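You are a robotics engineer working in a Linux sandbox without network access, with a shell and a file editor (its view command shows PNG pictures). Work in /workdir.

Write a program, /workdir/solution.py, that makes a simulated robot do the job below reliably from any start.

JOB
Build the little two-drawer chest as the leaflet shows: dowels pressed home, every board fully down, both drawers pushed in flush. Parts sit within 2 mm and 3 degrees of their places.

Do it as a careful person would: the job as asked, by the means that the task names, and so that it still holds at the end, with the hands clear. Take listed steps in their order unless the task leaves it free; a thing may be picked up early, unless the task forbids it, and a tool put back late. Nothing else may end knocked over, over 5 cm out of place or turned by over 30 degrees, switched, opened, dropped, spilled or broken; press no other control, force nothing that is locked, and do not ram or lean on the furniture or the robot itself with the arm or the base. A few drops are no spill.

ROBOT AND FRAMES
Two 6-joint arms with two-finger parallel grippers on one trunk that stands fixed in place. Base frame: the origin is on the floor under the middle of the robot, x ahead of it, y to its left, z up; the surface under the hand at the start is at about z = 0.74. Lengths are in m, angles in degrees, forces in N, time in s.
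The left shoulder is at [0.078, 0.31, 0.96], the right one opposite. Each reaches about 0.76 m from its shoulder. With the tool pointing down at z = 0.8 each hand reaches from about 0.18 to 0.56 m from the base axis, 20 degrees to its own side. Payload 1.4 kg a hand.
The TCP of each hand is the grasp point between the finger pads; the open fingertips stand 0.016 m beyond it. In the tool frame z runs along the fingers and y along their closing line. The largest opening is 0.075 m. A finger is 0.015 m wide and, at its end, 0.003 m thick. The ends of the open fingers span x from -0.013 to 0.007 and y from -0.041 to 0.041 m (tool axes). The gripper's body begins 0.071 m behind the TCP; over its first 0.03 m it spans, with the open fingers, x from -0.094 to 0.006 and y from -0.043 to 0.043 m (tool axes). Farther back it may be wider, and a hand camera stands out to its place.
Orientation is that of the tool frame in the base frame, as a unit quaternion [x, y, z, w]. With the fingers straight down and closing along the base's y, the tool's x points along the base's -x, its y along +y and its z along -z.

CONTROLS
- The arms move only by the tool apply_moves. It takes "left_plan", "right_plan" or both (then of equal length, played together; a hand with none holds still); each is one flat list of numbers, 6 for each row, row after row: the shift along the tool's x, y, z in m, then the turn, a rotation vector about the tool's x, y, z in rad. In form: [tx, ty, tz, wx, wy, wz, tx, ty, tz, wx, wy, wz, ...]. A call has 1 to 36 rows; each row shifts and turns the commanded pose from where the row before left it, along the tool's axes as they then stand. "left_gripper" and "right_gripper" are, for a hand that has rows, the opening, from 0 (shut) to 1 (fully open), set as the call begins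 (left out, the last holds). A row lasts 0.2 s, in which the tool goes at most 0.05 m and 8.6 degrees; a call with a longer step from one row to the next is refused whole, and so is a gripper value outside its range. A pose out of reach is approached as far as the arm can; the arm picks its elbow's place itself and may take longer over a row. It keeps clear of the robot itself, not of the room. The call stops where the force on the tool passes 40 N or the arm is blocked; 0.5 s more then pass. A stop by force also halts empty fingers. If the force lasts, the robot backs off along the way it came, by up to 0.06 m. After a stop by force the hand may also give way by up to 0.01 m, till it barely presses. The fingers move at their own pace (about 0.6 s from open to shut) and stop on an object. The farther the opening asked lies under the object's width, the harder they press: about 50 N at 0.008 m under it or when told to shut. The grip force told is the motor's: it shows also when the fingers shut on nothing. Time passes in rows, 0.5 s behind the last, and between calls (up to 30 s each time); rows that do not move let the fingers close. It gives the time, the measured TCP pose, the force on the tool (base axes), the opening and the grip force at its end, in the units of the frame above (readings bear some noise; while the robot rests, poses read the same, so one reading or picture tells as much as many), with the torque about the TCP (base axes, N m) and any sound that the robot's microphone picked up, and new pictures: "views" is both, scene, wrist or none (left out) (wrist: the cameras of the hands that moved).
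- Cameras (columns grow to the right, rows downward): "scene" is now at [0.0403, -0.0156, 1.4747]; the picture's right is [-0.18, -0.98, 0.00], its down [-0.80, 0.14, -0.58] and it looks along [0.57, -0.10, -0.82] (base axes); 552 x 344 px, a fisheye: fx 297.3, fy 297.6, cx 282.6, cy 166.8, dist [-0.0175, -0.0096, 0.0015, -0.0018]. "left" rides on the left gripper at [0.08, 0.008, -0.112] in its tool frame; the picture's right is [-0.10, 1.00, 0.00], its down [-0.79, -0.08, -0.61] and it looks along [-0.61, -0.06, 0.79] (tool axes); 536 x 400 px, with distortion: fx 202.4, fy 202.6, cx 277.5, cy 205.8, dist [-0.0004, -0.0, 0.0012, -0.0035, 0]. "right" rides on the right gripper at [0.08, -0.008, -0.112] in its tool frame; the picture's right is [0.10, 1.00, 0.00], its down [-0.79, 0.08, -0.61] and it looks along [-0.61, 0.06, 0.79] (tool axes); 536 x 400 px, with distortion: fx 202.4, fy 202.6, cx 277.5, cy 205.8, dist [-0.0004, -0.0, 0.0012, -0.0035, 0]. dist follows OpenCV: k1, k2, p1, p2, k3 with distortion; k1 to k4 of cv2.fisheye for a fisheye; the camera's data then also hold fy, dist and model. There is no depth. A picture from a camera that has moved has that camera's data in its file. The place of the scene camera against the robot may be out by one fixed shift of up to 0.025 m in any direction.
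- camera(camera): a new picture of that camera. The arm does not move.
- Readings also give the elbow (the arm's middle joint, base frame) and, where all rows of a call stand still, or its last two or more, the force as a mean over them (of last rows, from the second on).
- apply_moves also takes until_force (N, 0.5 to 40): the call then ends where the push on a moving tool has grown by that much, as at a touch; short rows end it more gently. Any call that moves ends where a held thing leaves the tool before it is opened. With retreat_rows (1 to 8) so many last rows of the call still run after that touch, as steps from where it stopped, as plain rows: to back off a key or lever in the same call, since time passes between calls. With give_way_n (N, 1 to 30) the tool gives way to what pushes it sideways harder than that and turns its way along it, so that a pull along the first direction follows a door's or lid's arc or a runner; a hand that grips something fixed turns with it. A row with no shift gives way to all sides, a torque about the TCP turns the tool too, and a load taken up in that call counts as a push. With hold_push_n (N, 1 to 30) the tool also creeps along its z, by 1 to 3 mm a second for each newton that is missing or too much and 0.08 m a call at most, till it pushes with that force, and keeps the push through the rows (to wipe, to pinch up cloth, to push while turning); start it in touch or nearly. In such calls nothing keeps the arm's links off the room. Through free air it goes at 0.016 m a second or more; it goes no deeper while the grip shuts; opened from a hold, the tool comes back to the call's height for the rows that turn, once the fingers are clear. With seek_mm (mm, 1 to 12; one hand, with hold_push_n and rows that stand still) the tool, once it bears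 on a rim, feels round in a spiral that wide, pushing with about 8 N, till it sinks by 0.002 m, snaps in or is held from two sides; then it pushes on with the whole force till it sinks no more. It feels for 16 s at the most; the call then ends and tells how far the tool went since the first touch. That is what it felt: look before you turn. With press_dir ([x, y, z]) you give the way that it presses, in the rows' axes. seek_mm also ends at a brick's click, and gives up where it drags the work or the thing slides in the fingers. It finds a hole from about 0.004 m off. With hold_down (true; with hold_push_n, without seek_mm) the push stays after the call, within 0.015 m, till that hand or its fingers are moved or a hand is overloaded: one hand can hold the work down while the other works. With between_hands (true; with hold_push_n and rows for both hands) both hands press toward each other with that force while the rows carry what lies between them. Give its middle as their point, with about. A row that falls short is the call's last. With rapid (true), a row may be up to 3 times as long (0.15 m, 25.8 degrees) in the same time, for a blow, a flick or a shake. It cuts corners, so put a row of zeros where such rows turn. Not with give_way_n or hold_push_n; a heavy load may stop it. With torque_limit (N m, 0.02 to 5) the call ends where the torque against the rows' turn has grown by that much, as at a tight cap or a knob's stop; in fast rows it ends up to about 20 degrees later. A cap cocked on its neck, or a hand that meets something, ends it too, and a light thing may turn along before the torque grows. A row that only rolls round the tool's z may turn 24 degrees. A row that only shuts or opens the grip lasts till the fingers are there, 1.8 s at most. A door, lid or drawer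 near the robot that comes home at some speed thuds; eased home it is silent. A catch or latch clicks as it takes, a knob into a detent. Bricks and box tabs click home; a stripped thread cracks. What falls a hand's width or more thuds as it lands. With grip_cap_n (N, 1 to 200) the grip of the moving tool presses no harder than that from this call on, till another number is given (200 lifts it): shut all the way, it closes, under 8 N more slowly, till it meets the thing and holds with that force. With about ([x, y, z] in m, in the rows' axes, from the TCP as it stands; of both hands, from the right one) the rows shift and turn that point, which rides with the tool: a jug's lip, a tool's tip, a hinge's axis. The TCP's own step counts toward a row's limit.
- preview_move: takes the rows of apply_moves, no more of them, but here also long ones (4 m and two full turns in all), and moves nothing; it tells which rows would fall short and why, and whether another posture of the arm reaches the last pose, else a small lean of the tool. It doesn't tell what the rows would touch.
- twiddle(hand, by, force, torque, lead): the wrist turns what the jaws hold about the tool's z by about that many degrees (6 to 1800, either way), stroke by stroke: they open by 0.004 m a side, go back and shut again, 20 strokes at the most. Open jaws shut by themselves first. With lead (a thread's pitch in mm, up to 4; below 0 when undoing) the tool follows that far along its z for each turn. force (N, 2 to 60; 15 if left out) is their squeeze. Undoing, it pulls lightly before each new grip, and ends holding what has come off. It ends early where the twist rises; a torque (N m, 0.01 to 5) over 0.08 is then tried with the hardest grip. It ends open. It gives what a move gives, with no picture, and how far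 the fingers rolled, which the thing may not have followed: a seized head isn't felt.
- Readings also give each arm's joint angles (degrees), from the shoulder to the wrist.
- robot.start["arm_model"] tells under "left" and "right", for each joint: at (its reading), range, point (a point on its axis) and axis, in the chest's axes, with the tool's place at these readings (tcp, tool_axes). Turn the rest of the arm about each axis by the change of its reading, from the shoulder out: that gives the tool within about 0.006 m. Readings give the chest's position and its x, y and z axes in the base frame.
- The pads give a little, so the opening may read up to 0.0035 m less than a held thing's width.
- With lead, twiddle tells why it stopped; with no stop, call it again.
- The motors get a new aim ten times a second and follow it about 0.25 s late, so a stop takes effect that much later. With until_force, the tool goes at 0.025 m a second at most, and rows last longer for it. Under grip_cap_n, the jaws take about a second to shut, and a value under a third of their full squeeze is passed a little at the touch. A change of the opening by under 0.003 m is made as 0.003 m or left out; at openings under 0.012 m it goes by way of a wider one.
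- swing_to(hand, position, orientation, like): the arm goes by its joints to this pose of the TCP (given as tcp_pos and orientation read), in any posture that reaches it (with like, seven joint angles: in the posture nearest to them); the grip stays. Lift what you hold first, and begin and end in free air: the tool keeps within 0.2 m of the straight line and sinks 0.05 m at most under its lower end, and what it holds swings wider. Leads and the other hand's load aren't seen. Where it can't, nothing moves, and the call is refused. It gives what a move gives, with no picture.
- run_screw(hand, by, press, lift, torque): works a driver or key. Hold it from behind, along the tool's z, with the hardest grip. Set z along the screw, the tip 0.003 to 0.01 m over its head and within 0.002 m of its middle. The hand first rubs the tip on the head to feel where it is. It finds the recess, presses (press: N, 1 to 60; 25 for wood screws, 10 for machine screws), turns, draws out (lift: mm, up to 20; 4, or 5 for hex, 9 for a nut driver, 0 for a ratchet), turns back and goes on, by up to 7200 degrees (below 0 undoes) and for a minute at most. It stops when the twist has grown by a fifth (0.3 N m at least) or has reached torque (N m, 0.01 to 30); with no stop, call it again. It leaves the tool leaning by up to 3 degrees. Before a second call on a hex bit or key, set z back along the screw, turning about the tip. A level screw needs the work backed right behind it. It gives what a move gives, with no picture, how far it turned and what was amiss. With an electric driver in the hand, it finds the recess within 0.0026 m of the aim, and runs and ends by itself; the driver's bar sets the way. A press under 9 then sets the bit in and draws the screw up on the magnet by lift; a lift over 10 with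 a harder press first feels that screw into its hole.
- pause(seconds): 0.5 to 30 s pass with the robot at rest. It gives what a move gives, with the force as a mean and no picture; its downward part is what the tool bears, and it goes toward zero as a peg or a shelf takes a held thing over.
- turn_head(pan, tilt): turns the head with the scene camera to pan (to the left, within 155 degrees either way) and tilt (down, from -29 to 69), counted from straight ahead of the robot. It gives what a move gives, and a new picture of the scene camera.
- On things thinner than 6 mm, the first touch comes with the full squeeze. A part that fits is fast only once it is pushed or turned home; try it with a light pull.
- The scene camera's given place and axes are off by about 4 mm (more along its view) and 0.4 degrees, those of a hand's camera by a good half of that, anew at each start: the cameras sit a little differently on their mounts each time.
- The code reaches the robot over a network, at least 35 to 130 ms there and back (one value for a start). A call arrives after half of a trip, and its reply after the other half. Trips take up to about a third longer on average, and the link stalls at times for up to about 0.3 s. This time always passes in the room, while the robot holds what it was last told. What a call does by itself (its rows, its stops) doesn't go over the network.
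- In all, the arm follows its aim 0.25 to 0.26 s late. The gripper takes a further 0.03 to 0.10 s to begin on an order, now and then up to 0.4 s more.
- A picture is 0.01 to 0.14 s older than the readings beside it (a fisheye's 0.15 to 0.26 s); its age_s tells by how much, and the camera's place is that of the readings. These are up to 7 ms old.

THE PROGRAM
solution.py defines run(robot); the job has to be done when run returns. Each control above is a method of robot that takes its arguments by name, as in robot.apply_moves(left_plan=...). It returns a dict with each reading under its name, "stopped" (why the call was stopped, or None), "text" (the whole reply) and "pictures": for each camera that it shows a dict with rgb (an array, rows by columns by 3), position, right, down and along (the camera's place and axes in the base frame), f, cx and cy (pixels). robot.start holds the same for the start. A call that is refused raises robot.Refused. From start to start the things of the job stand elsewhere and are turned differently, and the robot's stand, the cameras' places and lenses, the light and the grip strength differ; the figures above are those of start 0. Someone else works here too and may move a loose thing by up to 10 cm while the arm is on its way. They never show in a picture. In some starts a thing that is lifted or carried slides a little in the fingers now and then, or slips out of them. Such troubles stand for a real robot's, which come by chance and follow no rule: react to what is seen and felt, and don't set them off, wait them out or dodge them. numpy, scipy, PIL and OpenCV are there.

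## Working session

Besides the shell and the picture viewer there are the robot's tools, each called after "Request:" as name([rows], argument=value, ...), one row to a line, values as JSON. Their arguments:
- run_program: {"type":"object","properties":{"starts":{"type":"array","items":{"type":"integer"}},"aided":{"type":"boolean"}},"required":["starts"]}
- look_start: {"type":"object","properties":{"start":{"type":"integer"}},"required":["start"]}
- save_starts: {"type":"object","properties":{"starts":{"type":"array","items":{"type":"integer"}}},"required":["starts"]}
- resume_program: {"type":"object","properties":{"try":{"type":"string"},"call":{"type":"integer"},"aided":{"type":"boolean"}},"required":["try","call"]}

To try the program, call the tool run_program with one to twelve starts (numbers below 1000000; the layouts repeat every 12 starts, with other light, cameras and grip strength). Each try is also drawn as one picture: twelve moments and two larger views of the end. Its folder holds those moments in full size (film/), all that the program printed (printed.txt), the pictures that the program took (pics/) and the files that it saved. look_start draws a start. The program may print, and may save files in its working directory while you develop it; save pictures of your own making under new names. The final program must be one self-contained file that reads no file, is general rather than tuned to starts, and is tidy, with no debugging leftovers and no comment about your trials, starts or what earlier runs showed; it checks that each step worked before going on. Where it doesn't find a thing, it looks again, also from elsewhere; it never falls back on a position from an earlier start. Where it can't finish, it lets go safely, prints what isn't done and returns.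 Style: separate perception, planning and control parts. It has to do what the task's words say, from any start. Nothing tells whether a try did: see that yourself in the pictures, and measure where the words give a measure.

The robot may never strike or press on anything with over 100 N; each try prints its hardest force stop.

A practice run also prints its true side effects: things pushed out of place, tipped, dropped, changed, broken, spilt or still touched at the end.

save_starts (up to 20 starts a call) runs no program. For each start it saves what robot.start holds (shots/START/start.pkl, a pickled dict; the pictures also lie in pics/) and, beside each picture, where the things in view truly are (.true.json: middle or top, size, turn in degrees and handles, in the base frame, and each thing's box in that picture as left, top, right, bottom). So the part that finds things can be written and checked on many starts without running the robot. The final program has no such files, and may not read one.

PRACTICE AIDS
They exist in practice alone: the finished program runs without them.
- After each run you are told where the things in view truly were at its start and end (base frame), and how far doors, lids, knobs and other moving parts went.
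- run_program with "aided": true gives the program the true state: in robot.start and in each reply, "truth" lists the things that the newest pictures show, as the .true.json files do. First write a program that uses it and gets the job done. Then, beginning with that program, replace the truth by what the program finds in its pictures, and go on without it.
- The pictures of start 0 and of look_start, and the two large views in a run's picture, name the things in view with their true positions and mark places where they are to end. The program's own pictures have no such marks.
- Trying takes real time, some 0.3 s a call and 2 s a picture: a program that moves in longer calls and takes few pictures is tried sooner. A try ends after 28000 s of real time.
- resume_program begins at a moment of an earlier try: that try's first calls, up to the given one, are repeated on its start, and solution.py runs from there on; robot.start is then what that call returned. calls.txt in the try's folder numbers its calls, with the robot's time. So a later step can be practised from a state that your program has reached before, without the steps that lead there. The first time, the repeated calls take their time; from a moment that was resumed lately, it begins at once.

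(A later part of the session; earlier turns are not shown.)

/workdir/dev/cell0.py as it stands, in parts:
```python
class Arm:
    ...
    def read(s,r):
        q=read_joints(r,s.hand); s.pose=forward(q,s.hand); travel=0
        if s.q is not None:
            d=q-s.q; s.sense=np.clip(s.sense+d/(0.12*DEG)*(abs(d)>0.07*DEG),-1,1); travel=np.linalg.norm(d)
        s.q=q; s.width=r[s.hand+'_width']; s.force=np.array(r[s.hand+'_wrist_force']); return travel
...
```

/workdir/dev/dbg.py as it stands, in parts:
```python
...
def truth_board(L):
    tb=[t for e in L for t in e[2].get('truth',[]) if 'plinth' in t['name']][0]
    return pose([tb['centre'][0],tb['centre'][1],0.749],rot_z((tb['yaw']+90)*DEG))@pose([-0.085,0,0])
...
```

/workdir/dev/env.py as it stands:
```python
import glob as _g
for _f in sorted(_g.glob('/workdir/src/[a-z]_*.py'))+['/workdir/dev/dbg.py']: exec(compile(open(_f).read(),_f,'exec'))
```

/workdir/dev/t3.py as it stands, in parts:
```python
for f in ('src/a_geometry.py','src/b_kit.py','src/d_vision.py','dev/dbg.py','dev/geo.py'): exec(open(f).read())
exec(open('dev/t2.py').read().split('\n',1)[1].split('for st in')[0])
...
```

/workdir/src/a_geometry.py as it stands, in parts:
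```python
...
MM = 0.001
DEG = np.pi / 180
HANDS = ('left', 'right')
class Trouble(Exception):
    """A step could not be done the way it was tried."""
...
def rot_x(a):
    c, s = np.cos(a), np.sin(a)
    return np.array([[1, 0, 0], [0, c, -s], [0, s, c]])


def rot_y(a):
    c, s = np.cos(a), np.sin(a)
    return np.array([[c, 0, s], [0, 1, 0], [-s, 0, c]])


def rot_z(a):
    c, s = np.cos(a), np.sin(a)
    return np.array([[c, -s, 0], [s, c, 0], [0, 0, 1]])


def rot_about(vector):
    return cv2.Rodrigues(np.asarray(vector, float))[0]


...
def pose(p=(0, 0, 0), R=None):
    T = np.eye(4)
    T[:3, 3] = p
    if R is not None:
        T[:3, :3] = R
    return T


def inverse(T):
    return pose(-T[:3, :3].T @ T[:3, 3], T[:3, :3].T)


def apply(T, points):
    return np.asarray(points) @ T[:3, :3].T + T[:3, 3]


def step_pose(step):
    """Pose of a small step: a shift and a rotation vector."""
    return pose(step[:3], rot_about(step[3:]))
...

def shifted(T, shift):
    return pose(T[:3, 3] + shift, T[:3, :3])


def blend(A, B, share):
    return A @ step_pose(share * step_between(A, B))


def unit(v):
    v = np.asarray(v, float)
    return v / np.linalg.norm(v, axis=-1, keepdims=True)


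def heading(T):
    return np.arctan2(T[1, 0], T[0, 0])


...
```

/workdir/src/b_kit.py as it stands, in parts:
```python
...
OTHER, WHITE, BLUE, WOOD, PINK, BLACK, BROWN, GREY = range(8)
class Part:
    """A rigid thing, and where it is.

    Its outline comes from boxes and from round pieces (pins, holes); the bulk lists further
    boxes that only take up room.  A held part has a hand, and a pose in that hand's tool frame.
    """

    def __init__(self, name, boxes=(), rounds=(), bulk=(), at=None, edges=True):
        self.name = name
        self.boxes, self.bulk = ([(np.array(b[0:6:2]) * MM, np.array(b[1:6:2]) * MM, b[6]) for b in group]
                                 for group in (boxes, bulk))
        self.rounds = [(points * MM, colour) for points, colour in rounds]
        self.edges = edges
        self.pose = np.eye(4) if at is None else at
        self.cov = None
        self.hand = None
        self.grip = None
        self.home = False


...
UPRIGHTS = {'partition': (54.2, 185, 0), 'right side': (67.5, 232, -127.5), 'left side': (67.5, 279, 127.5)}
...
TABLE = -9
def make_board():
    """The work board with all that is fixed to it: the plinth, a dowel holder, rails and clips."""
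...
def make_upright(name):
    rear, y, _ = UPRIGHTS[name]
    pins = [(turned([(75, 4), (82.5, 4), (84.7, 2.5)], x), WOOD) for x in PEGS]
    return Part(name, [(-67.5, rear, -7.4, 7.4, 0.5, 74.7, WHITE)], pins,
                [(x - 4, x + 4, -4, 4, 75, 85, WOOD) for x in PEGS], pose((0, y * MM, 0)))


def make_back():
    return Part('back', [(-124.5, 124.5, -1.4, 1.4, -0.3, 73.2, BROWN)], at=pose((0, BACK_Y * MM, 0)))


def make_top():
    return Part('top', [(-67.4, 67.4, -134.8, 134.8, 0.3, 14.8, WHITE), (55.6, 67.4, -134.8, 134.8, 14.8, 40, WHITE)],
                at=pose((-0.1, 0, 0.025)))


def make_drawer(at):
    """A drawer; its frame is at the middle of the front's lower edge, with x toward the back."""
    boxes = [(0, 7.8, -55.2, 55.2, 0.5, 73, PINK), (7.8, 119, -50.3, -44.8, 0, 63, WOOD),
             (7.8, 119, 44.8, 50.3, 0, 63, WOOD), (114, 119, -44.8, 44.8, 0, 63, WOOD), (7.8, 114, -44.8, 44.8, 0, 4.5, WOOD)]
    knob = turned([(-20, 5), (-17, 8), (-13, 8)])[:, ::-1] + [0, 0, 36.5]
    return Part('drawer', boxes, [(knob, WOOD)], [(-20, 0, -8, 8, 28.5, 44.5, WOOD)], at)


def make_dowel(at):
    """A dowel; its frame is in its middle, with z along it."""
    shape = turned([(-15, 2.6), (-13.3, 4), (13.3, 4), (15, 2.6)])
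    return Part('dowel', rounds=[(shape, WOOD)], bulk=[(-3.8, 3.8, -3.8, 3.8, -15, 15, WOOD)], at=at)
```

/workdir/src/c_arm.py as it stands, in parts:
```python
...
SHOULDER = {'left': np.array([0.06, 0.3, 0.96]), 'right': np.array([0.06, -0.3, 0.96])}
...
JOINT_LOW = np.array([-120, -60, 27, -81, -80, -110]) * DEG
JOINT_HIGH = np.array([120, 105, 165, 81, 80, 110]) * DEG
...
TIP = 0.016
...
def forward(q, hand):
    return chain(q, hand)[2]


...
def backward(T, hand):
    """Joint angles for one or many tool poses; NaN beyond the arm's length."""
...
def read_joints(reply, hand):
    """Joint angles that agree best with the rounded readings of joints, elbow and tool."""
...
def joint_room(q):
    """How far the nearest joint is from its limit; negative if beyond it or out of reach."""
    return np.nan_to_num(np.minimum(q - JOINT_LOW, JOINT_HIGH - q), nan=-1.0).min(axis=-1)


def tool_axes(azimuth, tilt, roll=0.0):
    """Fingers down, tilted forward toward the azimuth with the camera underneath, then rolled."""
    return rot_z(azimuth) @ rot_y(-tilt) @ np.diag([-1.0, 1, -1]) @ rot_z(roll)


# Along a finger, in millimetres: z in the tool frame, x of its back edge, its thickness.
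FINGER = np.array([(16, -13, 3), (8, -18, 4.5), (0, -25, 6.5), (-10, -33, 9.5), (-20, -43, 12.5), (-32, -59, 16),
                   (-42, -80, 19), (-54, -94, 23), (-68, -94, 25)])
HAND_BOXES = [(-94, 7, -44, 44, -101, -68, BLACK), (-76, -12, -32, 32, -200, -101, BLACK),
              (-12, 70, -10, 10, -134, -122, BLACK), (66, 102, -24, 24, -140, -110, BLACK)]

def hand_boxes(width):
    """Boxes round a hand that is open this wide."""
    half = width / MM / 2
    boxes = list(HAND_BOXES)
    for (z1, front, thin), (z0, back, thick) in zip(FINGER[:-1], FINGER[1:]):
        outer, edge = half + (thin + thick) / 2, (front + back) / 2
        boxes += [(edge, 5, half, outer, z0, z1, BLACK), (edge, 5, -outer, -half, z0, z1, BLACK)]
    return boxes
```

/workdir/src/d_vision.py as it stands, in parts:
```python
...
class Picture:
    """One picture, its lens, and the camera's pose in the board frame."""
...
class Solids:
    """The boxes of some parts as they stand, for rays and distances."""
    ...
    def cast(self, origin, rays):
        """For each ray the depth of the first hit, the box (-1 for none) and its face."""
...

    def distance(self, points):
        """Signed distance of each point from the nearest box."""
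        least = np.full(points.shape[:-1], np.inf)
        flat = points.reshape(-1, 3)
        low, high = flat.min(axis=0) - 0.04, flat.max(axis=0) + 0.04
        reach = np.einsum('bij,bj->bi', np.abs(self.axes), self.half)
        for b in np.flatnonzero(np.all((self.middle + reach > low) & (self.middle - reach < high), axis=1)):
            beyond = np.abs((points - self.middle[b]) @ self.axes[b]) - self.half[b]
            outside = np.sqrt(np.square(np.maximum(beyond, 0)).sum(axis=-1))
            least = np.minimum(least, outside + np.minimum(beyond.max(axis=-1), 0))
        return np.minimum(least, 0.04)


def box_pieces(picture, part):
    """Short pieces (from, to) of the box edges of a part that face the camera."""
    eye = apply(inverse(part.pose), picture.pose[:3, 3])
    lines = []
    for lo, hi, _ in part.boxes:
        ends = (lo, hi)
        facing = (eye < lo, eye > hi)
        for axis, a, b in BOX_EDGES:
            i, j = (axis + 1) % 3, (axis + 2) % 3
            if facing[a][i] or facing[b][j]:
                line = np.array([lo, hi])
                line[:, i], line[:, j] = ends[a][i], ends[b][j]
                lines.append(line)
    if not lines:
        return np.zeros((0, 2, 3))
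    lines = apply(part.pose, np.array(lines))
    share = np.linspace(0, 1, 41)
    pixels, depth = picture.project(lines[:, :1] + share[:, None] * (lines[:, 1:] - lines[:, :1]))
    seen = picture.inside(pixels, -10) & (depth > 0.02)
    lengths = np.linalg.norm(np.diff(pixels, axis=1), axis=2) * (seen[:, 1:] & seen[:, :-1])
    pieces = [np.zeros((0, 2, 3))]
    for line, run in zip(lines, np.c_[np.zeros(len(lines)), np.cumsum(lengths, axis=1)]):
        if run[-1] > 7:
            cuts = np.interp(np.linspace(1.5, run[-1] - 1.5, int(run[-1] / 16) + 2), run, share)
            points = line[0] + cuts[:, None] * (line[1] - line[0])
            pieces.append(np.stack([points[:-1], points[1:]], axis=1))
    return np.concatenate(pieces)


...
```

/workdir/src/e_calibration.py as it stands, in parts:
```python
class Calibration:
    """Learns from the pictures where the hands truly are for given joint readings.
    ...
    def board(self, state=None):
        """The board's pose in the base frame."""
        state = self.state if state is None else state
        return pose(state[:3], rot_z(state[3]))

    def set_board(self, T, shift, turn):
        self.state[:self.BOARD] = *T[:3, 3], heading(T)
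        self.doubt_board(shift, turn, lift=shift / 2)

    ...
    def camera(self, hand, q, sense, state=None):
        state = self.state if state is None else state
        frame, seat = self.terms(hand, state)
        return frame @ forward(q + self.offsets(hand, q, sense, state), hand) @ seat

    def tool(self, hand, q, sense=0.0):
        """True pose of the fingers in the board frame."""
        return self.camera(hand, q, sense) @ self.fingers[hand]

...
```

```bash
cd /workdir; python3 - <<'E'
import re
s=open('src/b_kit.py').read()
s+='''

def make_room(distance):
    """The table, and the space taken by the leaflets, by things beside the board and by the robot."""
    trunk = 170 - distance / MM
    return Part('room', [(-215, 600, -900, 900, -60, TABLE, GREY)], edges=False, bulk=[
        (270, 600, -900, 900, TABLE, 260, OTHER), (-215, 270, 395, 900, TABLE, 70, OTHER),
        (-215, 270, -900, -395, TABLE, 70, OTHER), (trunk - 200, trunk, -900, 900, -300, 700, OTHER)])


class World:
    """What is known of the things on the table."""

    def __init__(self, distance):
        self.room, self.board = make_room(distance), make_board()
        self.uprights = [make_upright(name) for name in UPRIGHTS]
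        self.back, self.top = make_back(), make_top()
        self.drawers, self.dowels = [], []

    def parts(self):
        return [self.board, *self.uprights, self.back, self.top, *self.drawers, *self.dowels]

    def load(self, hand):
        return next((part for part in self.parts() if part.hand == hand), None)
'''
s=s.replace("""only take up room.  A held part has a hand, and a pose in that hand's tool frame.""","""only take up room.  A held part has a hand, and a grip: its pose in that tool's frame.""")
open('src/b_kit.py','w').write(s)
s=open('src/c_arm.py').read()
s=s.replace("""FINGER = np.array([(16, -13, 3), (8, -18, 4.5), (0, -25, 6.5), (-10, -33, 9.5), (-20, -43, 12.5), (-32, -59, 16),
                   (-42, -80, 19), (-54, -94, 23), (-68, -94, 25)])""","""FINGER = np.array([(16, -13, 3), (12, -15.5, 3.7), (8, -18, 4.5), (0, -25, 6.5), (-10, -33, 9.5), (-20, -43, 12.5),
                   (-32, -59, 16), (-42, -80, 19), (-54, -94, 23), (-68, -94, 25)])
FINGER_FRONT = 5""")
s=s.replace("(edge, 5, half, outer, z0, z1, BLACK), (edge, 5, -outer, -half, z0, z1, BLACK)]","(edge, FINGER_FRONT, low, high, z0, z1, BLACK) for low, high in ((half, outer), (-outer, -half))]")
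s=s.replace("(66, 102, -24, 24, -140, -110, BLACK)]","(66, 100, -22, 22, -138, -114, BLACK), (72, 92, -22, 22, -114, -104, BLACK)]")
open('src/c_arm.py','w').write(s)
s=open('src/d_vision.py').read()
old=s[s.index("    def distance(self, points):"):s.index("def box_pieces")]
new='''    def distance(self, points, far=0.04):
        """Signed distance of each point from the nearest box, up to a limit."""
        flat = points.reshape(-1, 3).astype(np.float32)
        order = np.argsort(flat[:, 1])
        x, y, z = ordered = np.ascontiguousarray(flat[order].T)
        least = np.full(len(flat), far, np.float32)
        reach = np.einsum('bij,bj->bi', np.abs(self.axes), self.half) + far
        low, high = self.middle - reach, self.middle + reach
        for b in np.flatnonzero(np.all((high > ordered.min(axis=1)) & (low < ordered.max(axis=1)), axis=1)):
            i, j = np.searchsorted(y, np.float32([low[b, 1], high[b, 1]]))
            near = i + np.flatnonzero((z[i:j] < high[b, 2]) & (x[i:j] > low[b, 0]) & (x[i:j] < high[b, 0]))
            beyond = np.abs(self.axes[b].T @ (ordered[:, near] - self.middle[b][:, None])) - self.half[b][:, None]
            outside = np.sqrt(np.square(np.maximum(beyond, 0)).sum(axis=0))
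            least[near] = np.minimum(least[near], outside + np.minimum(beyond.max(axis=0), 0))
        result = np.empty_like(least)
        result[order] = least
        return result.reshape(points.shape[:-1])


'''
s=s.replace(old,new)
open('src/d_vision.py','w').write(s)
s=open('src/a_geometry.py').read()
s=s.replace('''def inverse(T):
    return pose(-T[:3, :3].T @ T[:3, 3], T[:3, :3].T)


def apply(T, points):
    return np.asarray(points) @ T[:3, :3].T + T[:3, 3]
''','''def inverse(T):
    return np.linalg.inv(T)


def apply(T, points):
    """One or many points, moved by one or many poses."""
    points = np.asarray(points)
    shift = T[..., :3, 3] if T.ndim == 2 or points.ndim == 1 else T[..., None, :3, 3]
    return points @ np.swapaxes(T[..., :3, :3], -1, -2) + shift
''')
s=s.replace('''def shifted(T, shift):
    return pose(T[:3, 3] + shift, T[:3, :3])
''','''def shifted(T, shift):
    T = T.copy()
    T[..., :3, 3] += shift
    return T


def raised(T, height):
    return shifted(T, (0, 0, height))
''')
open('src/a_geometry.py','w').write(s)
E
cat > /tmp/q.py <<'E'
exec(open('dev/env.py').read())
q=np.array([.1,.5,1.2,1.,.2,.3]); t=time.time()
for i in range(1000): forward(q,'left')
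print(time.time()-t)
E
python3 /tmp/q.py
```

```text
0.03679800033569336
```

```bash
cd /workdir; cat > /tmp/q.py <<'E'
import pickle,glob,re
seen={}
for f in sorted(glob.glob('runs/*/log.pkl')):
    if '010_' in f and 'start0' not in f: continue
    try: L=pickle.load(open(f,'rb'))
    except Exception as e: continue
    for e in L:
        r=e[2] if len(e)>2 else None
        if not isinstance(r,dict) or 'text' not in r: continue
        for line in r['text'].split('\n'):
            k=re.sub(r'[-\d.]+','#',line)[:60].replace('left','H').replace('right','H')
            if k not in seen and not re.match(r'(H_|t:|chest|head pan)',k): seen[k]=(e[0],line[:330],r.get('stopped'))
for v in seen.values(): print(v)
E
python3 /tmp/q.py | cut -c1-520 | head -40
```

```text
('apply_moves', "right joints allow a turn about the tool's z of: [120.0, -120.0]", None)
('apply_moves', 'right hand out of reach, approached as far as the arm can: row 1 (row 1: joint 4 at its end (1 is at the shoulder); short by 0.013 m and 1.0 degrees)', None)
('apply_moves', 'left hand out of reach, approached as far as the arm can: row 5 (row 5: joint 4 at its end (1 is at the shoulder); short by 0.005 m and 4.0 degrees)', None)
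('preview_move', 'left hand would fall short: row 2 (row 2: the arm is stretched; short by 0.046 m and 0.0 degrees; no clear posture reaches the last pose from here; it does with the tool turned by [-11.0, -25.0, 12.0] degrees about the base axes)', None)
('apply_moves', "stopped in row 8 (right hand): the force on the tool changed by as much as was asked; the commanded pose now lies on the row's line, as far along as the tool got", "stopped in row 8 (right hand): the force on the tool changed by as much as was asked; the commanded pose now lies on the row's line, as far along as the tool got")
('camera', 'taken', None)
('apply_moves', 'stops so far: 1, the hardest at 40 N', 'stopped in row 1 (right hand): the force on the tool passed its limit at 40 N (the readings are from after the stop); the commanded pose is now the measured one')
('apply_moves', 'stopped in row 1 (right hand): the force on the tool passed its limit at 40 N (the readings are from after the stop); the commanded pose is now the measured one', 'stopped in row 1 (right hand): the force on the tool passed its limit at 40 N (the readings are from after the stop); the commanded pose is now the measured one')
('preview_move', 'every row is in reach', None)
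('apply_moves', 'stopped in row 4 (right hand): the held thing left the tool; the commanded pose is now the measured one', 'stopped in row 4 (right hand): the held thing left the tool; the commanded pose is now the measured one')
('apply_moves', 'the right tool went since the first touch: [-0.0002, -0.0042, -0.0054]', None)
('apply_moves', 'heard: snap', None)
```

```bash
cd /workdir; cat >> src/c_arm.py <<'E'


def make_hand(hand, width, at):
    part = Part(hand + ' hand', hand_boxes(width), at=at, edges=False)
    part.hand = hand
    return part


class Arm:
    """The state of one arm: its readings, its command, and where its joints are in their play."""

    def __init__(self, hand, reply):
        self.hand = hand
        self.q = self.command = read_joints(reply, hand)
        self.sense, self.slack = np.zeros(6), np.zeros(6)
        self.command_known = False
        self.read(reply)

    def read(self, reply):
        """Takes in new readings and tells how far the joints have gone."""
        before, self.q = self.q, read_joints(reply, self.hand)
        moved = self.q - before
        self.sense = np.clip(self.sense + moved / (0.12 * DEG) * (np.abs(moved) > 0.07 * DEG), -1, 1)
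        self.width = reply[self.hand + '_width']
        self.force = np.array(reply.get(self.hand + '_mean force', reply[self.hand + '_wrist_force']))
        return moved
E
python3 - <<'E'
s=open('/workdir/src/e_calibration.py').read()
s=s.replace('''        return frame @ forward(q + self.offsets(hand, q, sense, state), hand) @ seat
''','''        true = q + self.offsets(hand, q, sense, state)
        return frame @ (forward(true, hand) if true.ndim == 1 else np.array([forward(t, hand) for t in true])) @ seat
''').replace('"""True pose of the fingers in the board frame."""','"""True pose of the fingers in the board frame, at one or many sets of readings."""')
open('/workdir/src/e_calibration.py','w').write(s)
E
cat > src/g_grips.py <<'E'


# ======================================================================================
# Planning: ways to hold the parts
# ======================================================================================

TIP_CORNERS = np.array([[FINGER_FRONT, 0, 16], [FINGER[0, 1], 0, 16]]) * MM
TIP_MIDDLE = TIP_CORNERS.mean(axis=0)
FLIP = pose(R=rot_x(np.pi))
DOWEL_END = np.array([0, 0, 0.015])


class Grips:
    """Tool poses of one kind, in some part's frame, with their merits and the hand's opening."""

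    def __init__(self, kind, opening, options):
        self.kind, self.opening = kind, opening
        self.tools, self.merits = (np.array(column) for column in zip(*options))


def tips_at(point, R, x):
    """The tool pose with this x of the fingertips over a point and their lowest corner level with it."""
    over, lowest = R @ [x, 0, TIP], (TIP_CORNERS @ R[2]).min()
    return pose(point - np.r_[over[:2], lowest], R)


def axial_grip(lean, out):
    """Pose in the tool frame of a dowel that stands out so far beyond the fingertips."""
    R = rot_y(lean)
    pad = TIP_MIDDLE - [0, 0, 0.007]
    return pose(pad + R[:, 2] * (((TIP_CORNERS - pad) @ R[:, 2]).max() + out - DOWEL_END[2]), R)


def spun(T, count=24):
    """A pose turned about its own z by equal steps."""
    return np.array([T @ pose(R=rot_z(a)) for a in np.linspace(0, 2 * np.pi, count, endpoint=False)])


def dowel_grips(dowel):
    """Ways to take a dowel, in the board frame.

    'axial' and 'end' leave one end free; after 'middle' or 'lengthwise' it has to be laid down again.
    """
    middle, axis = dowel.pose[:3, 3], dowel.pose[:3, 2]
    if abs(axis[2]) > 0.8:
        foot_down = dowel.pose if axis[2] < 0 else dowel.pose @ FLIP
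        return [Grips('axial', 0.02, [(tool, 3 - abs(lean - 12) / 15) for lean in (0, 12, 24, 36)
                                      for tool in spun(foot_down) @ inverse(axial_grip(lean * DEG, 0.0145))])]
    under = middle - [0, 0, 0.0033]
    end, across, lengthwise = [], [], []
    for way in (axis, -axis):
        azimuth = np.arctan2(way[1], way[0])
        for tilt in (0, 10, 20):
            R = tool_axes(azimuth, tilt * DEG)
            end.append((tips_at(under + 0.005 * way, R, TIP_CORNERS[0, 0]), 3 - abs(tilt - 5) / 30))
        for tilt in (-30, -15, 0, 12, 24, 36, 44, 50):
            best = np.interp(tilt, [-24, 0, 24], [-0.011, -0.004, 0.003])
            for off in (-0.006, -0.003, 0, 0.003, 0.006):
                merit = -abs(tilt) / 40 - abs(off) / 0.006
                across.append((tips_at(under, tool_axes(azimuth, tilt * DEG), best + off), merit + 0.3))
                if TIP_CORNERS[1, 0] + 0.0015 < best + off < TIP_CORNERS[0, 0] - 0.0015:
                    for skew in (-12, 0, 12):
                        R = tool_axes(azimuth + (90 + skew) * DEG, tilt * DEG)
                        lengthwise.append((tips_at(under, R, best + off), merit - abs(skew) / 10))
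    return [Grips('end', 0.018, end), Grips('middle', 0.018, across), Grips('lengthwise', 0.042, lengthwise)]


def wall_grips(start, end, depth, opening, best=0.5, tilts=(-24, -12, 0, 12, 24, 36)):
    """Ways to take a wall from above, between two points (in millimetres) of its upper edge."""
    start, end = np.array(start) * MM, np.array(end) * MM
    length = np.linalg.norm(end - start)
    options = []
    for way in (end - start, start - end):
        for tilt in tilts:
            R = tool_axes(np.arctan2(way[1], way[0]), tilt * DEG)
            for share in np.linspace(0, 1, 2 * int(length / 0.04) + 1):
                point = start + share * (end - start) - [0, 0, depth]
                options.append((pose(point - R @ TIP_MIDDLE, R), -abs(tilt - 8) / 20 - abs(share - best) * length / 0.04))
    return Grips('wall', opening, options)
E
cat > src/h_planner.py <<'E'


# ======================================================================================
# Planning: room to move, routes, grasps, meetings of the hands, and views
# ======================================================================================

def surface(lo, hi, spacing):
    """Points on the faces of a box."""
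    counts = np.maximum(np.ceil((hi - lo) / spacing).astype(int), 1)
    cells = np.stack(np.meshgrid(*(np.arange(n + 1) for n in counts)), axis=-1).reshape(-1, 3)
    return lo + (hi - lo) * cells[np.any((cells == 0) | (cells == counts), axis=1)] / counts


class Space:
    """Tells how far a hand, with what it carries, stays from some obstacles."""

    def __init__(self, obstacles, width, load=None):
        self.solids = Solids(obstacles)
        boxes = make_hand('', width, None).boxes
        self.points = np.vstack([surface(lo, hi, min(0.005 + 0.2 * (TIP - hi[2]), 0.017)) for lo, hi, _ in boxes])
        self.margin = 0.04 * (TIP - self.points[:, 2])
        if load:
            carried = np.vstack([surface(lo, hi, 0.015) for lo, hi, _ in load.boxes + load.bulk])
            self.points = np.vstack([self.points, apply(load.grip, carried)])
            self.margin = np.r_[self.margin, np.zeros(len(carried))]

    def clearance(self, tools, far=0.035):
        return (self.solids.distance(apply(tools, self.points), far) - self.margin).min(axis=-1)

    def leeway(self, tool, rise):
        """How many millimetres a hand that comes down to this pose may be off sideways; -1 if it collides."""
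        across = unit(tool[:3, 1] * [1, 1, 0])
        corners = np.array([a * across + b * np.cross(across, [0, 0, 1]) for a in (-1, 1) for b in (-1, 1)])
        for size in (4, 3, 2, 1, 0):
            tools = np.array([shifted(tool, size * MM * corner + [0, 0, up]) for corner in corners for up in (0, rise)])
            if self.clearance(tools, 0.01).min() > 0:
                return size
        return -1


def comfort(q):
    """A score for joint angles: 0 well inside their limits, less near them, minus infinity beyond."""
    room = joint_room(q)
    return np.where(room > 0, 3 * np.sqrt(np.clip(room / (12 * DEG), 0, 1)) - 3, -np.inf)


class Choice:
    """A chosen way to hold something; the tool's pose is in the frame of the grips it came from."""

    def __init__(self, score=-np.inf, hand=None, grips=None, index=0):
        self.score, self.hand = score, hand
        if grips:
            self.kind, self.opening, self.tool = grips.kind, grips.opening, grips.tools[index]

    def __bool__(self):
        return self.hand is not None


def best_of(choices):
    return max(choices, key=lambda choice: choice.score, default=Choice())


def other(hand):
    return HANDS[1 - HANDS.index(hand)]


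class Planner:
    def __init__(self, world, cal, arms):
        self.world, self.cal, self.arms = world, cal, arms
        self.random = np.random.default_rng(0)

    def tool(self, hand):
        return self.cal.tool(hand, self.arms[hand].q, self.arms[hand].sense)

    def hand(self, hand):
        return make_hand(hand, self.arms[hand].width, self.tool(hand))

    def things(self, ignore=()):
        """All that stands on the table."""
        return [part for part in [self.world.room, *self.world.parts()] if not part.hand and part not in ignore]

    def space(self, hand, width=None):
        """The room that a hand has now, with its load, among the things and the other hand."""
        beside = [part for part in (self.hand(other(hand)), self.world.load(other(hand))) if part]
        width = max(self.arms[hand].width, width or 0)
        return Space(self.things() + beside, width, self.world.load(hand))

    def lifted(self, hand, q, height):
        """Joint angles that put the tool higher, drawn in and tilted as far as that takes."""
        tool = self.cal.tool(hand, q)
        outward = self.cal.board()[:3, :3].T @ [np.cos(q[0]), np.sin(q[0]), 0]
        options = [pose(tool[:3, 3] + height * ([0, 0, 1] - inward * outward),
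                        rot_about(tilt * DEG * np.cross(outward, [0, 0, 1])) @ tool[:3, :3])
                   for tilt in (0, 8, 16, 26, 38) for inward in (0, 0.4, 1)]
        joints = self.cal.joints(hand, np.array(options))
        return joints[np.argmax(joint_room(joints) > min(0, joint_room(q)))]

    def route(self, hand, goal, width=None):
        """Joint angles along a free way to the goal, and the clearance at each."""
        start, space = self.arms[hand].q, self.space(hand, width)
        least = min(0.004, space.clearance(self.cal.tool(hand, np.array([start, goal]))).min() - 0.001)
        ups = [[[self.lifted(hand, q, h) for h in (0.04, 0.08, 0.13)[:n]] for n in range(4)] for q in (start, goal)]
        ways = [[start, *a, *b[::-1], goal] for a in ups[0] for b in ups[1]]
        for _ in range(16):
            a, b = (up[self.random.integers(1, 4)] for up in ups)
            via = (a[-1] + b[-1]) / 2 + self.random.normal([0, -15, -5, 0, 0, 0], [12, 12, 15, 20, 15, 20]) * DEG
            ways.append([start, *a, np.clip(via, JOINT_LOW, JOINT_HIGH), *b[::-1], goal])
        levers = np.array([0.4, 0.4, 0.35, 0.25, 0.18, 0.12])
        lengths = [np.linalg.norm(np.diff(way, axis=0) * levers, axis=1) for way in ways]
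        best, lowest = None, np.inf
        for i in np.argsort([length.sum() for length in lengths]):
            if lengths[i].sum() < lowest and np.all(np.isfinite(ways[i])):
                path = np.vstack([start] + [np.linspace(a, b, int(length / 0.015) + 2)[1:]
                                            for a, b, length in zip(ways[i], ways[i][1:], lengths[i])])
                clear = space.clearance(self.cal.tool(hand, path))
                cost = lengths[i].sum() * (1 + 25 * np.mean(np.square(np.maximum(1 - clear / 0.025, 0))))
                if clear.min() > least and cost < lowest:
                    best, lowest = (path, clear), cost
        if best is None:
            raise Trouble(f'the {hand} hand finds no free way')
        return best

    def choose(self, hand, grips, places, ignore=(), rise=0.03):
        """The best of the grips for a part that is to be taken or left at each of some places."""
        tools = np.array(places)[:, None] @ grips.tools
        ease = np.minimum(comfort(self.cal.joints(hand, tools)), comfort(self.cal.joints(hand, raised(tools, rise))) + 1)
        scores = grips.merits + ease.sum(axis=0)
        space = Space(self.things(ignore), grips.opening)
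        best = Choice()
        for i in np.argsort(-scores):
            if scores[i] <= best.score:
                break
            if space.clearance(tools[:, i], 0.01).min() > 0:
                leeway = min(space.leeway(tool, rise) for tool in tools[:, i])
                score = scores[i] - (9, 5, 2, 0.7, 0, np.inf)[leeway]
                if score > best.score:
                    best = Choice(score, hand, grips, i)
        return best

    def meeting(self, giver, dowel, grip):
        """Tool poses of giver and taker at which the taker has the dowel's free end in that grip."""
        taker = other(giver)
        offsets = spun(dowel.grip @ FLIP) @ inverse(grip)
        hands = Space([make_hand(giver, 0.02, np.eye(4))], 0.018)
        gaps = hands.solids.distance(apply(offsets, hands.points)) - 4 * hands.margin
        gaps = gaps.min(axis=1)
        side = 1 if giver == 'left' else -1
        draws = self.random.uniform([0.3, -0.09, 0.9, -110, 0, -110], [0.43, 0.09, 1.02, 10, 90, 110], (2500, 6))
        tools = inverse(self.cal.board()) @ np.array([
            pose(d[:3], tool_axes(side * d[3] * DEG, d[4] * DEG, d[5] * DEG)) for d in draws])
        joints = {giver: self.cal.joints(giver, tools)[:, None], taker: self.cal.joints(taker, tools[:, None] @ offsets)}
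        scores = np.where(gaps > 0, 400 * np.minimum(gaps, 0.003), -np.inf)
        for hand, q in joints.items():
            scores = scores + comfort(q) - np.nan_to_num(np.abs(q[..., 4]) + 0.3 * np.abs(q[..., 5]))
        spaces = Space(self.things(), 0.02)
        for flat in np.argsort(-scores, axis=None)[:200]:
            i, j = np.unravel_index(flat, scores.shape)
            pair = np.array([tools[i], tools[i] @ offsets[j]])
            if np.isfinite(scores[i, j]) and spaces.clearance(pair, 0.06).min() > 0.04:
                return pair
        raise Trouble('the hands find no place to meet')

    def view(self, hand, points, weights):
        """The tool pose whose camera shows most of some weighted points, and how much that is."""
        count, base = 500, self.cal.board()
        aims = points[self.random.choice(len(points), count, p=weights / weights.sum())]
        draws = self.random.uniform([-70, -10, -100, 0.13], [70, 45, 100, 0.26], (count, 4))
        seat = inverse(self.cal.fingers[hand])
        tools = []
        for aim, (swing, tilt, roll, distance) in zip(aims, draws):
            outward = aim - apply(inverse(base), SHOULDER[hand])
            R = tool_axes(np.arctan2(outward[1], outward[0]) + swing * DEG, tilt * DEG, roll * DEG)
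            ray = unit([self.random.uniform(-0.5, 0.5), self.random.uniform(0.1, 0.6), 1])
            tools.append(pose(aim - R @ apply(seat, distance * ray), R))
        tools = np.array(tools)
        joints = self.cal.joints(hand, tools)
        tools, joints = (values[joint_room(joints) > 3 * DEG] for values in (tools, joints))
        local = apply(inverse(tools @ seat), points)
        framed = np.all(np.abs(local[..., :2]) < [1.15, 0.85] * local[..., 2:], axis=-1)
        worth = framed * weights * np.minimum(1, 0.18 / np.maximum(np.linalg.norm(local, axis=-1), 0.01)) ** 2
        near = np.exp(-0.15 * np.linalg.norm(joints - self.arms[hand].q, axis=1))
        space, best, tried = self.space(hand), (None, 0), 0
        for i in np.argsort(-worth.sum(axis=1) * near):
            if tried > 40 or worth[i].sum() * near[i] <= best[1]:
                break
            if space.clearance(tools[i]) > 0.02:
                tried += 1
                eye = (tools[i] @ seat)[:3, 3]
                solids = Solids(self.things()[1:] + [make_hand(hand, self.arms[hand].width, tools[i])])
                gain = worth[i][solids.cast(eye, points - eye)[0] > 0.98].sum() * near[i]
                if gain > best[1]:
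                    best = tools[i], gain
        return best
E
cat > dev/t20.py <<'E'
exec(open('dev/env.py').read())
def layout(st):
    L=pickle.load(open(f'runs/010_start{st}/log.pkl','rb')); B=truth_board(L); T={}
    for e in L:
        for t in e[2].get('truth',[]):
            if 'drawer' in t['name'] or 'dowel' in t['name']: T[tuple(np.round(t['centre'],2))]=t
    r=L[0][2]; arms={h:Arm(h,r) for h in HANDS}
    seats={h:inverse(forward(arms[h].q,h))@Picture(r['pictures'][h]).given for h in HANDS}
    return B,list(T.values()),arms,seats
if not os.path.exists('/tmp/lay.pkl'):
    out=[]
    for st in range(12):
        B,T,arms,seats=layout(st); out.append((B,T,{h:a.__dict__ for h,a in arms.items()},seats))
    pickle.dump(out,open('/tmp/lay.pkl','wb'))
LAY=pickle.load(open('/tmp/lay.pkl','rb'))
def setup(st,target=0.40,turn=-0.07):
    B,T,A,seats=LAY[st]; arms={}
    for h in HANDS:
        arms[h]=Arm.__new__(Arm); arms[h].__dict__.update(A[h]); sg=1 if h=='left' else -1
        arms[h].q=backward(pose([0.28,sg*0.53,0.97],tool_axes(sg*20*DEG,15*DEG)),h)
    w=World(B[0,3]); cal=Calibration(seats); pull=min(B[0,3]-target,0.145)
    B2=pose(B[:3,3]-[pull,0,0],rot_z(heading(B)+turn*pull/MM*DEG)); cal.set_board(B2,0,0); w.room.pose=inverse(B2)@B
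    for t in T:
        if 'drawer' in t['name']: w.drawers.append(make_drawer(inverse(B)@pose([*t['centre'][:2],0.749],rot_z((t['yaw']+90)*DEG))@pose([-0.0495,0,0])))
        else:
            P=pose(t['centre'],rot_z((t['yaw']+90)*DEG)@rot_y(np.pi/2*(t['tilt']>45))); table=t['foot_top_z'][0]<0.747
            if table: P[2,3]=0.744
            elif t['tilt']>45: P[2,3]=0.753
            w.dowels.append(make_dowel(inverse(B2 if table else B)@P))
    return w,cal,Planner(w,cal,arms)
E
cat > dev/t21.py <<'E'
exec(open('dev/t20.py').read())
for st in range(12):
    w,cal,pl=setup(st); t0=time.time(); out=[]
    while w.dowels:
        cs=[best_of(pl.choose(h,g,[np.eye(4)],[d]) for h in HANDS for g in dowel_grips(d)) for d in w.dowels]
        i=int(np.argmax([c.score for c in cs])); c=cs[i]; d=w.dowels.pop(i); p=(d.pose[:3,3]*1e3).round().astype(int).tolist()
        out.append(f"{p[:2]} {c.hand[0]} {c.kind[:3]} {c.score:.1f} t{np.arccos(-c.tool[2,2])/DEG*np.sign(-c.tool[2,0]):.0f}" if c else f'{p} NONE')
    print(st,' | '.join(out),round(time.time()-t0,1))
E
python3 dev/t21.py
```

```text
0 [174, -202] r end 2.8 t0 | [135, -201] r mid -2.0 t12 | [356, -84] r len -4.1 t50 | [-25, -158, 4] NONE | [-75, -204, 4] NONE | [-1, -151, 4] NONE 2.1
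1 [-13, -82] l len -3.2 t0 | [1, -35] l mid -6.0 t12 | [-115, -207] r len -7.2 t0 | [-55, -207, 4] NONE | [-123, -153, 4] NONE | [306, -43, -5] NONE 2.2
2 [-20, -178] l axi 3.0 t12 | [-12, -49] l mid -5.6 t-15 | [-63, -202, 4] NONE | [80, -147, 4] NONE | [311, -139, -5] NONE 1.1
3 [176, -146] r end 2.5 t20 | [-58, -220] r mid 0.0 t12 | [-7, -209] l mid -3.6 t36 | [0, -24] l len -6.3 t12 | [133, -180] r mid -10.3 t24 | [-119, -154, 4] NONE 2.0
4 [179, -252] r end 2.5 t20 | [-105, -210] l mid -0.3 t24 | [-66, -208] l len -4.1 t36 | [-11, -71] l len -6.7 t0 | [-28, -155, 4] NONE | [315, -109, -5] NONE 1.8
5 [-101, -177] l axi 3.0 t12 | [-13, -85] l len 0.0 t0 | [178, -142] r mid -0.3 t24 | [-13, -132] l len -0.9 t-15 | [76, -200] l len -7.0 t12 | [-21, -205, 4] NONE 1.7
6 [169, -57] r end 2.5 t20 | [314, -174] r len -2.1 t36 | [-12, -107] r len -2.4 t0 | [-78, -152, 4] NONE | [39, -150, 4] NONE | [-4, -21, 4] NONE 2.0
7 [170, -176] r mid -0.3 t24 | [-5, -112] l mid -9.0 t12 | [-95, -210, 4] NONE | [-53, -158, 4] NONE | [281, -25, -5] NONE | [-74, -199, 4] NONE 2.0
8 [140, -215] r end 2.8 t0 | [-9, -106] r mid -1.8 t-15 | [-3, -51] l len -2.7 t12 | [-82, -207, 4] NONE | [116, -154, 4] NONE | [85, -151] r len -4.3 t24 1.9
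9 [325, -213] r len -2.3 t44 | [22, -203] l len -9.6 t24 | [85, -156] l len -12.1 t36 | [-58, -148, 4] NONE | [-22, -149, 4] NONE | [-8, -118, 4] NONE 2.6
10 [-60, -178] r axi 3.0 t12 | [-2, -227] r end 2.8 t10 | [57, -242] r end 2.5 t20 | [-13, -30] r len -3.2 t0 | [-84, -151, 4] NONE | [315, -45, -5] NONE 1.2
11 [153, -179] r end 2.8 t0 | [2, -206] r end -2.5 t20 | [-100, -155, 4] NONE | [0, -86, 4] NONE | [346, -16, -5] NONE | [6, -154, 4] NONE 1.4
```

```bash
cd /workdir; cat > /tmp/q.py <<'E'
exec(open('dev/t20.py').read())
for st in (7,10,1,2):
    w,cal,pl=setup(st); d=[d for d in w.dowels if d.pose[2,3]<0][0]; print(st,apply(cal.board(),d.pose[:3,3]))
    g=dowel_grips(d)[2]; sp=Space(pl.things([d]),g.opening)
    for h in HANDS:
        q=cal.joints(h,g.tools); rm=joint_room(q); r2=joint_room(cal.joints(h,raised(g.tools,.03)))
        for i in np.argsort(-rm)[:30:4]:
            if rm[i]>0:
                P=apply(g.tools[i],sp.points); c=sp.solids.distance(P)-sp.margin; j=c.argmin()
                print(h,(q[i]/DEG).round(),round(r2[i]/DEG),'t',round(np.arccos(-g.tools[i][2,2])/DEG),round(c[j]*1e3,1),(sp.points[j]*1e3).round(),(P[j]*1e3).round())
E
python3 /tmp/q.py
```

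```text
7 [0.678 0.117 0.744]
left [-20.  66.  66.   0. -17. -15.] 39 t 50 -12.3 [ 100.  -22. -126.] [110. -68.  10.]
left [-22.  70.  57.   9. -27. -25.] 29 t 50 -12.3 [ 100.  -22. -126.] [ 125. -102.   10.]
left [-19.  71.  52.  15. -15. -16.] 24 t 44 -4.0 [  92.  -22. -104.] [138. -65.  18.]
left [-24.  77.  41.  24. -36. -38.] 14 t 50 -12.3 [ 100.   -7. -126.] [ 135. -121.   10.]
10 [ 0.707 -0.133  0.744]
right [19. 75. 48. 11. 21. 19.] 21 t 50 -12.3 [ 100.  -22. -126.] [139. -61.  10.]
right [21. 84. 28. 26. 31. 30.] 1 t 50 -12.3 [ 100.  -22. -126.] [142. -24.  10.]
1 [0.698 0.02  0.744]
left [-22.  83.  32.  15.   8.   7.] 6 t 50 -12.3 [ 100.  -22. -126.] [139.  14.  10.]
2 [0.692 0.024 0.744]
left [-24.  78.  42.  10.  -2.  -2.] 15 t 50 -12.3 [ 100.  -22. -126.] [ 136. -118.   10.]
left [-26.  81.  35.  15. -13. -11.] 8 t 50 -12.3 [ 100.    7. -126.] [ 139. -126.   10.]
```

```bash
cd /workdir; python3 - <<'E'
s=open('src/g_grips.py').read()
old=s[s.index("def tips_at"):s.index("def axial_grip")]
new='''def tips_at(point, R, x, opening=0.0):
    """The tool pose with this x of the fingertips over a point and their lowest corner level with it."""
    over = R @ [x, 0, TIP]
    lowest = (TIP_CORNERS @ R[2]).min() - abs(R[2, 1]) * (opening / 2 + FINGER[0, 2] * MM)
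    return pose(point - np.r_[over[:2], lowest], R)


'''
s=s.replace(old,new)
old=s[s.index("    under = middle"):s.index("def wall_grips")]
new='''    under = middle - [0, 0, 0.0033]
    azimuths = [np.arctan2(way[1], way[0]) for way in (axis, -axis)]
    grips = [Grips('end', 0.018, [
        (tips_at(under + 0.005 * rot_z(azimuth)[:, 0], tool_axes(azimuth, tilt * DEG), TIP_CORNERS[0, 0]), 3 - abs(tilt - 5) / 30)
        for azimuth in azimuths for tilt in (0, 10, 20)])]
    for skew, opening, merit in SQUEEZES:
        options = []
        for azimuth, side, tilt, lean, off in itertools.product(azimuths, (-1, 1)[:1 + (skew % 90 > 0)],
                                                                (-24, -12, 0, 12, 24, 33, 40, 46), (-10, 0, 10), (-6, -3, 0, 3, 6)):
            x = (np.interp(tilt, [-24, 0, 24], [-10, -4, 2]) + off) * MM
            if skew < 20 or (TIP_CORNERS[1, 0] + MM < x < TIP_CORNERS[0, 0] - MM and (skew < 50 or lean == 0)):
                R = rot_z(azimuth + side * skew * DEG) @ rot_x(lean * DEG) @ tool_axes(0, tilt * DEG)
                options.append((tips_at(under, R, x, opening), merit - abs(tilt) / 40 - abs(off) / 6 - abs(lean) / 8))
        grips.append(Grips('lengthwise' if skew > 50 else 'middle', opening, options))
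    return grips


'''
s=s.replace(old,new)
s=s.replace('''DOWEL_END = np.array([0, 0, 0.015])
''','''DOWEL_END = np.array([0, 0, 0.015])
# Angle between a lying dowel and the pads, the opening for it, and its merit.
SQUEEZES = [(0, 0.018, 0.3), (15, 0.022, 0), (30, 0.028, -1), (42, 0.034, -2), (70, 0.041, -2), (80, 0.04, -0.8), (90, 0.04, 0)]
''')
open('src/g_grips.py','w').write(s)
s=open('src/h_planner.py').read()
old=s[s.index("        space = Space(self.things(ignore), grips.opening)"):s.index("    def meeting")]
new='''        space = Space(self.things(ignore), grips.opening)
        best = Choice()
        order = np.argsort(-scores)
        for batch in np.array_split(order, len(order) // 25 + 1):
            batch = batch[scores[batch] > best.score]
            for i in batch[space.clearance(tools[:, batch], 0.01).min(axis=0) > 0] if len(batch) else ():
                if scores[i] > best.score:
                    score = scores[i] - (9, 5, 2, 0.7, 0, np.inf)[min(space.leeway(tool, rise) for tool in tools[:, i])]
                    best = best_of([best, Choice(score, hand, grips, i)])
        return best

'''
s=s.replace(old,new)
open('src/h_planner.py','w').write(s)
E
cat > dev/t21.py <<'E'
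exec(open('dev/t20.py').read())
for st in map(int,sys.argv[1:]):
    w,cal,pl=setup(st); t0=time.time(); out=[]
    while w.dowels:
        cs=[best_of(pl.choose(h,g,[np.eye(4)],[d]) for g in dowel_grips(d) for h in HANDS) for d in w.dowels]
        i=int(np.argmax([c.score for c in cs])); c=cs[i]; d=w.dowels.pop(i); p=(d.pose[:3,3]*1e3).round().astype(int).tolist()
        out.append(f"{p[:2]} {c.hand[0]} {c.kind[0]}{c.opening*1e3:.0f} {c.score:.1f} t{np.arccos(-c.tool[2,2])/DEG*np.sign(-c.tool[2,0]):.0f}"+'L'*int(abs(c.tool[2,1])>.1) if c else f'{p} NONE')
    print(st,' | '.join(out),round(time.time()-t0,1))
E
python3 dev/t21.py 0 1 2 3 4 5 > /tmp/o1 & python3 dev/t21.py 6 7 8 9 10 11 > /tmp/o2; wait; cat /tmp/o1 /tmp/o2
```

```text
0 [174, -202] r e18 2.8 t0 | [135, -201] r m18 -1.9 t16L | [-25, -158, 4] NONE | [-75, -204, 4] NONE | [356, -84, -5] NONE | [-1, -151, 4] NONE 4.7
1 [-13, -82] l l40 -1.5 t0 | [1, -35] l m18 -6.0 t12 | [-55, -207] r m34 -6.2 t0L | [-115, -207] r l40 -6.8 t0 | [-123, -153, 4] NONE | [306, -43, -5] NONE 6.8
2 [-20, -178] l a20 3.0 t12 | [-12, -49] l m22 -0.8 t-12 | [80, -147] r m34 -13.6 t34L | [-63, -202, 4] NONE | [311, -139, -5] NONE 2.9
3 [176, -146] r e18 2.5 t20 | [-58, -220] r m18 0.0 t12 | [-7, -209] l m28 -1.6 t24 | [133, -180] r m28 -2.0 t0 | [0, -24] l l40 -2.8 t12 | [-119, -154, 4] NONE 7.2
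4 [179, -252] r e18 2.5 t20 | [-105, -210] l m18 -0.3 t24 | [-11, -71] l l41 -2.5 t0 | [315, -109] l m28 -5.4 t47L | [-66, -208] l l40 -6.4 t24 | [-28, -155, 4] NONE 6.9
5 [-101, -177] l a20 3.0 t12 | [-13, -85] l l40 0.0 t0 | [178, -142] r m18 -0.3 t24 | [-13, -132] l l40 -0.8 t0 | [76, -200] l l40 -10.6 t12 | [-21, -205, 4] NONE 7.8
6 [169, -57] r e18 2.5 t20 | [314, -174] r m22 -1.0 t40 | [-12, -107] r l40 -1.3 t0 | [-4, -21] l m34 -2.8 t12 | [39, -150] l m34 -13.2 t41L | [-78, -152, 4] NONE 4.9
7 [170, -176] r m18 -0.3 t24 | [-5, -112] l m22 -0.8 t12 | [281, -25] l l40 -1.8 t40 | [-95, -210, 4] NONE | [-53, -158, 4] NONE | [-74, -199, 4] NONE 6.2
8 [140, -215] r e18 2.8 t0 | [-9, -106] r m18 -1.0 t-12 | [-3, -51] l l40 -2.3 t12 | [-82, -207, 4] NONE | [116, -154, 4] NONE | [85, -151] r l40 -10.9 t24 4.5
9 [325, -213] r l40 -1.9 t46 | [-8, -118] l m28 -2.0 t0 | [-22, -149] l m18 -9.9 t0L | [85, -156] l l40 -11.3 t40 | [-58, -148, 4] NONE | [22, -203, 4] NONE 5.9
10 [-60, -178] r a20 3.0 t12 | [-2, -227] r e18 2.8 t10 | [57, -242] r e18 2.5 t20 | [-13, -30] r l40 -1.1 t-12 | [315, -45] r m22 -2.8 t47L | [-84, -151, 4] NONE 4.7
11 [153, -179] r e18 2.8 t0 | [0, -86] r m22 -1.3 t12 | [2, -206] r e18 -2.5 t20 | [-100, -155, 4] NONE | [346, -16, -5] NONE | [6, -154, 4] NONE 4.4
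```

```bash
cd /workdir; sed -i 's/    while w.dowels:/    w.top.pose=shifted(w.top.pose,[-0.02,0.03,0])\n    for d in w.drawers: d.pose=shifted(d.pose,[0,max(-0.03,min(0,-0.325-apply(d.pose,[.055,0,0])[1])),0])\n    while w.dowels:/' dev/t21.py; python3 dev/t21.py 0 1 2 3 4 5 > /tmp/o1 & python3 dev/t21.py 6 7 8 9 10 11 > /tmp/o2; wait; cat /tmp/o1 /tmp/o2
```

```text
0 [174, -202] r e18 2.8 t0 | [135, -201] r l40 0.0 t0 | [-75, -204] l l41 -7.6 t24 | [-1, -151] l l41 -12.5 t40 | [-25, -158, 4] NONE | [356, -84, -5] NONE 5.8
1 [-13, -82] l e18 2.8 t0 | [-123, -153] r e18 1.0 t20 | [1, -35] l m18 -1.3 t24 | [-115, -207] l l40 -1.6 t33 | [-55, -207] l m22 -2.3 t24 | [306, -43, -5] NONE 7.3
2 [-20, -178] l a20 3.0 t12 | [-12, -49] l m18 0.0 t12 | [80, -147] r m34 -10.4 t47L | [-63, -202] r m34 -13.8 t26L | [311, -139, -5] NONE 2.8
3 [176, -146] r e18 2.5 t20 | [133, -180] r e18 2.1 t0 | [-7, -209] l e18 0.5 t20 | [-58, -220] r m18 0.0 t12 | [-119, -154] r l40 -0.8 t12 | [0, -24] l l40 -1.6 t24 17.1
4 [-105, -210] l e18 2.5 t20 | [179, -252] r e18 2.5 t20 | [-11, -71] l e18 2.1 t10 | [-66, -208] l l40 -0.6 t24 | [315, -109] l m28 -5.4 t47L | [-28, -155, 4] NONE 5.4
5 [-101, -177] l a20 3.0 t12 | [-13, -85] l e18 2.8 t0 | [-13, -132] l e18 2.5 t20 | [178, -142] r m18 -0.3 t24 | [-21, -205] l l40 -3.4 t24 | [76, -200] l l40 -10.6 t12 5.4
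6 [-12, -107] r e18 2.5 t20 | [169, -57] r e18 2.5 t20 | [314, -174] r m22 -1.0 t40 | [-4, -21] l m28 -2.3 t12 | [-78, -152] l m34 -6.8 t26L | [39, -150] l m34 -13.2 t41L 5.9
7 [170, -176] r m18 -0.3 t24 | [-5, -112] l m18 -0.5 t33 | [281, -25] l l40 -1.8 t40 | [-95, -210] l l41 -4.6 t24 | [-53, -158, 4] NONE | [-74, -199, 4] NONE 5.9
8 [140, -215] r e18 2.8 t0 | [-3, -51] r e18 2.1 t10 | [-9, -106] l m18 0.0 t12 | [-82, -207] l l40 -2.1 t24 | [116, -154, 4] NONE | [85, -151] r l40 -10.9 t24 7.0
9 [-8, -118] l m22 -0.3 t-12 | [325, -213] r l40 -1.9 t46 | [22, -203] l l40 -2.8 t12 | [-58, -148] r m34 -3.5 t16L | [-22, -149] r l40 -0.6 t24 | [85, -156] l l40 -11.3 t40 8.7
10 [-60, -178] r a20 3.0 t12 | [-2, -227] r e18 2.8 t10 | [-13, -30] l e18 2.8 t10 | [57, -242] r e18 2.5 t20 | [315, -45] r m22 -2.8 t47L | [-84, -151] l l41 -5.6 t24 6.3
11 [153, -179] r e18 2.8 t0 | [0, -86] l m22 -1.1 t24 | [2, -206] r e18 -2.5 t20 | [6, -154] r l41 -7.6 t24 | [-100, -155, 4] NONE | [346, -16, -5] NONE 5.2
```

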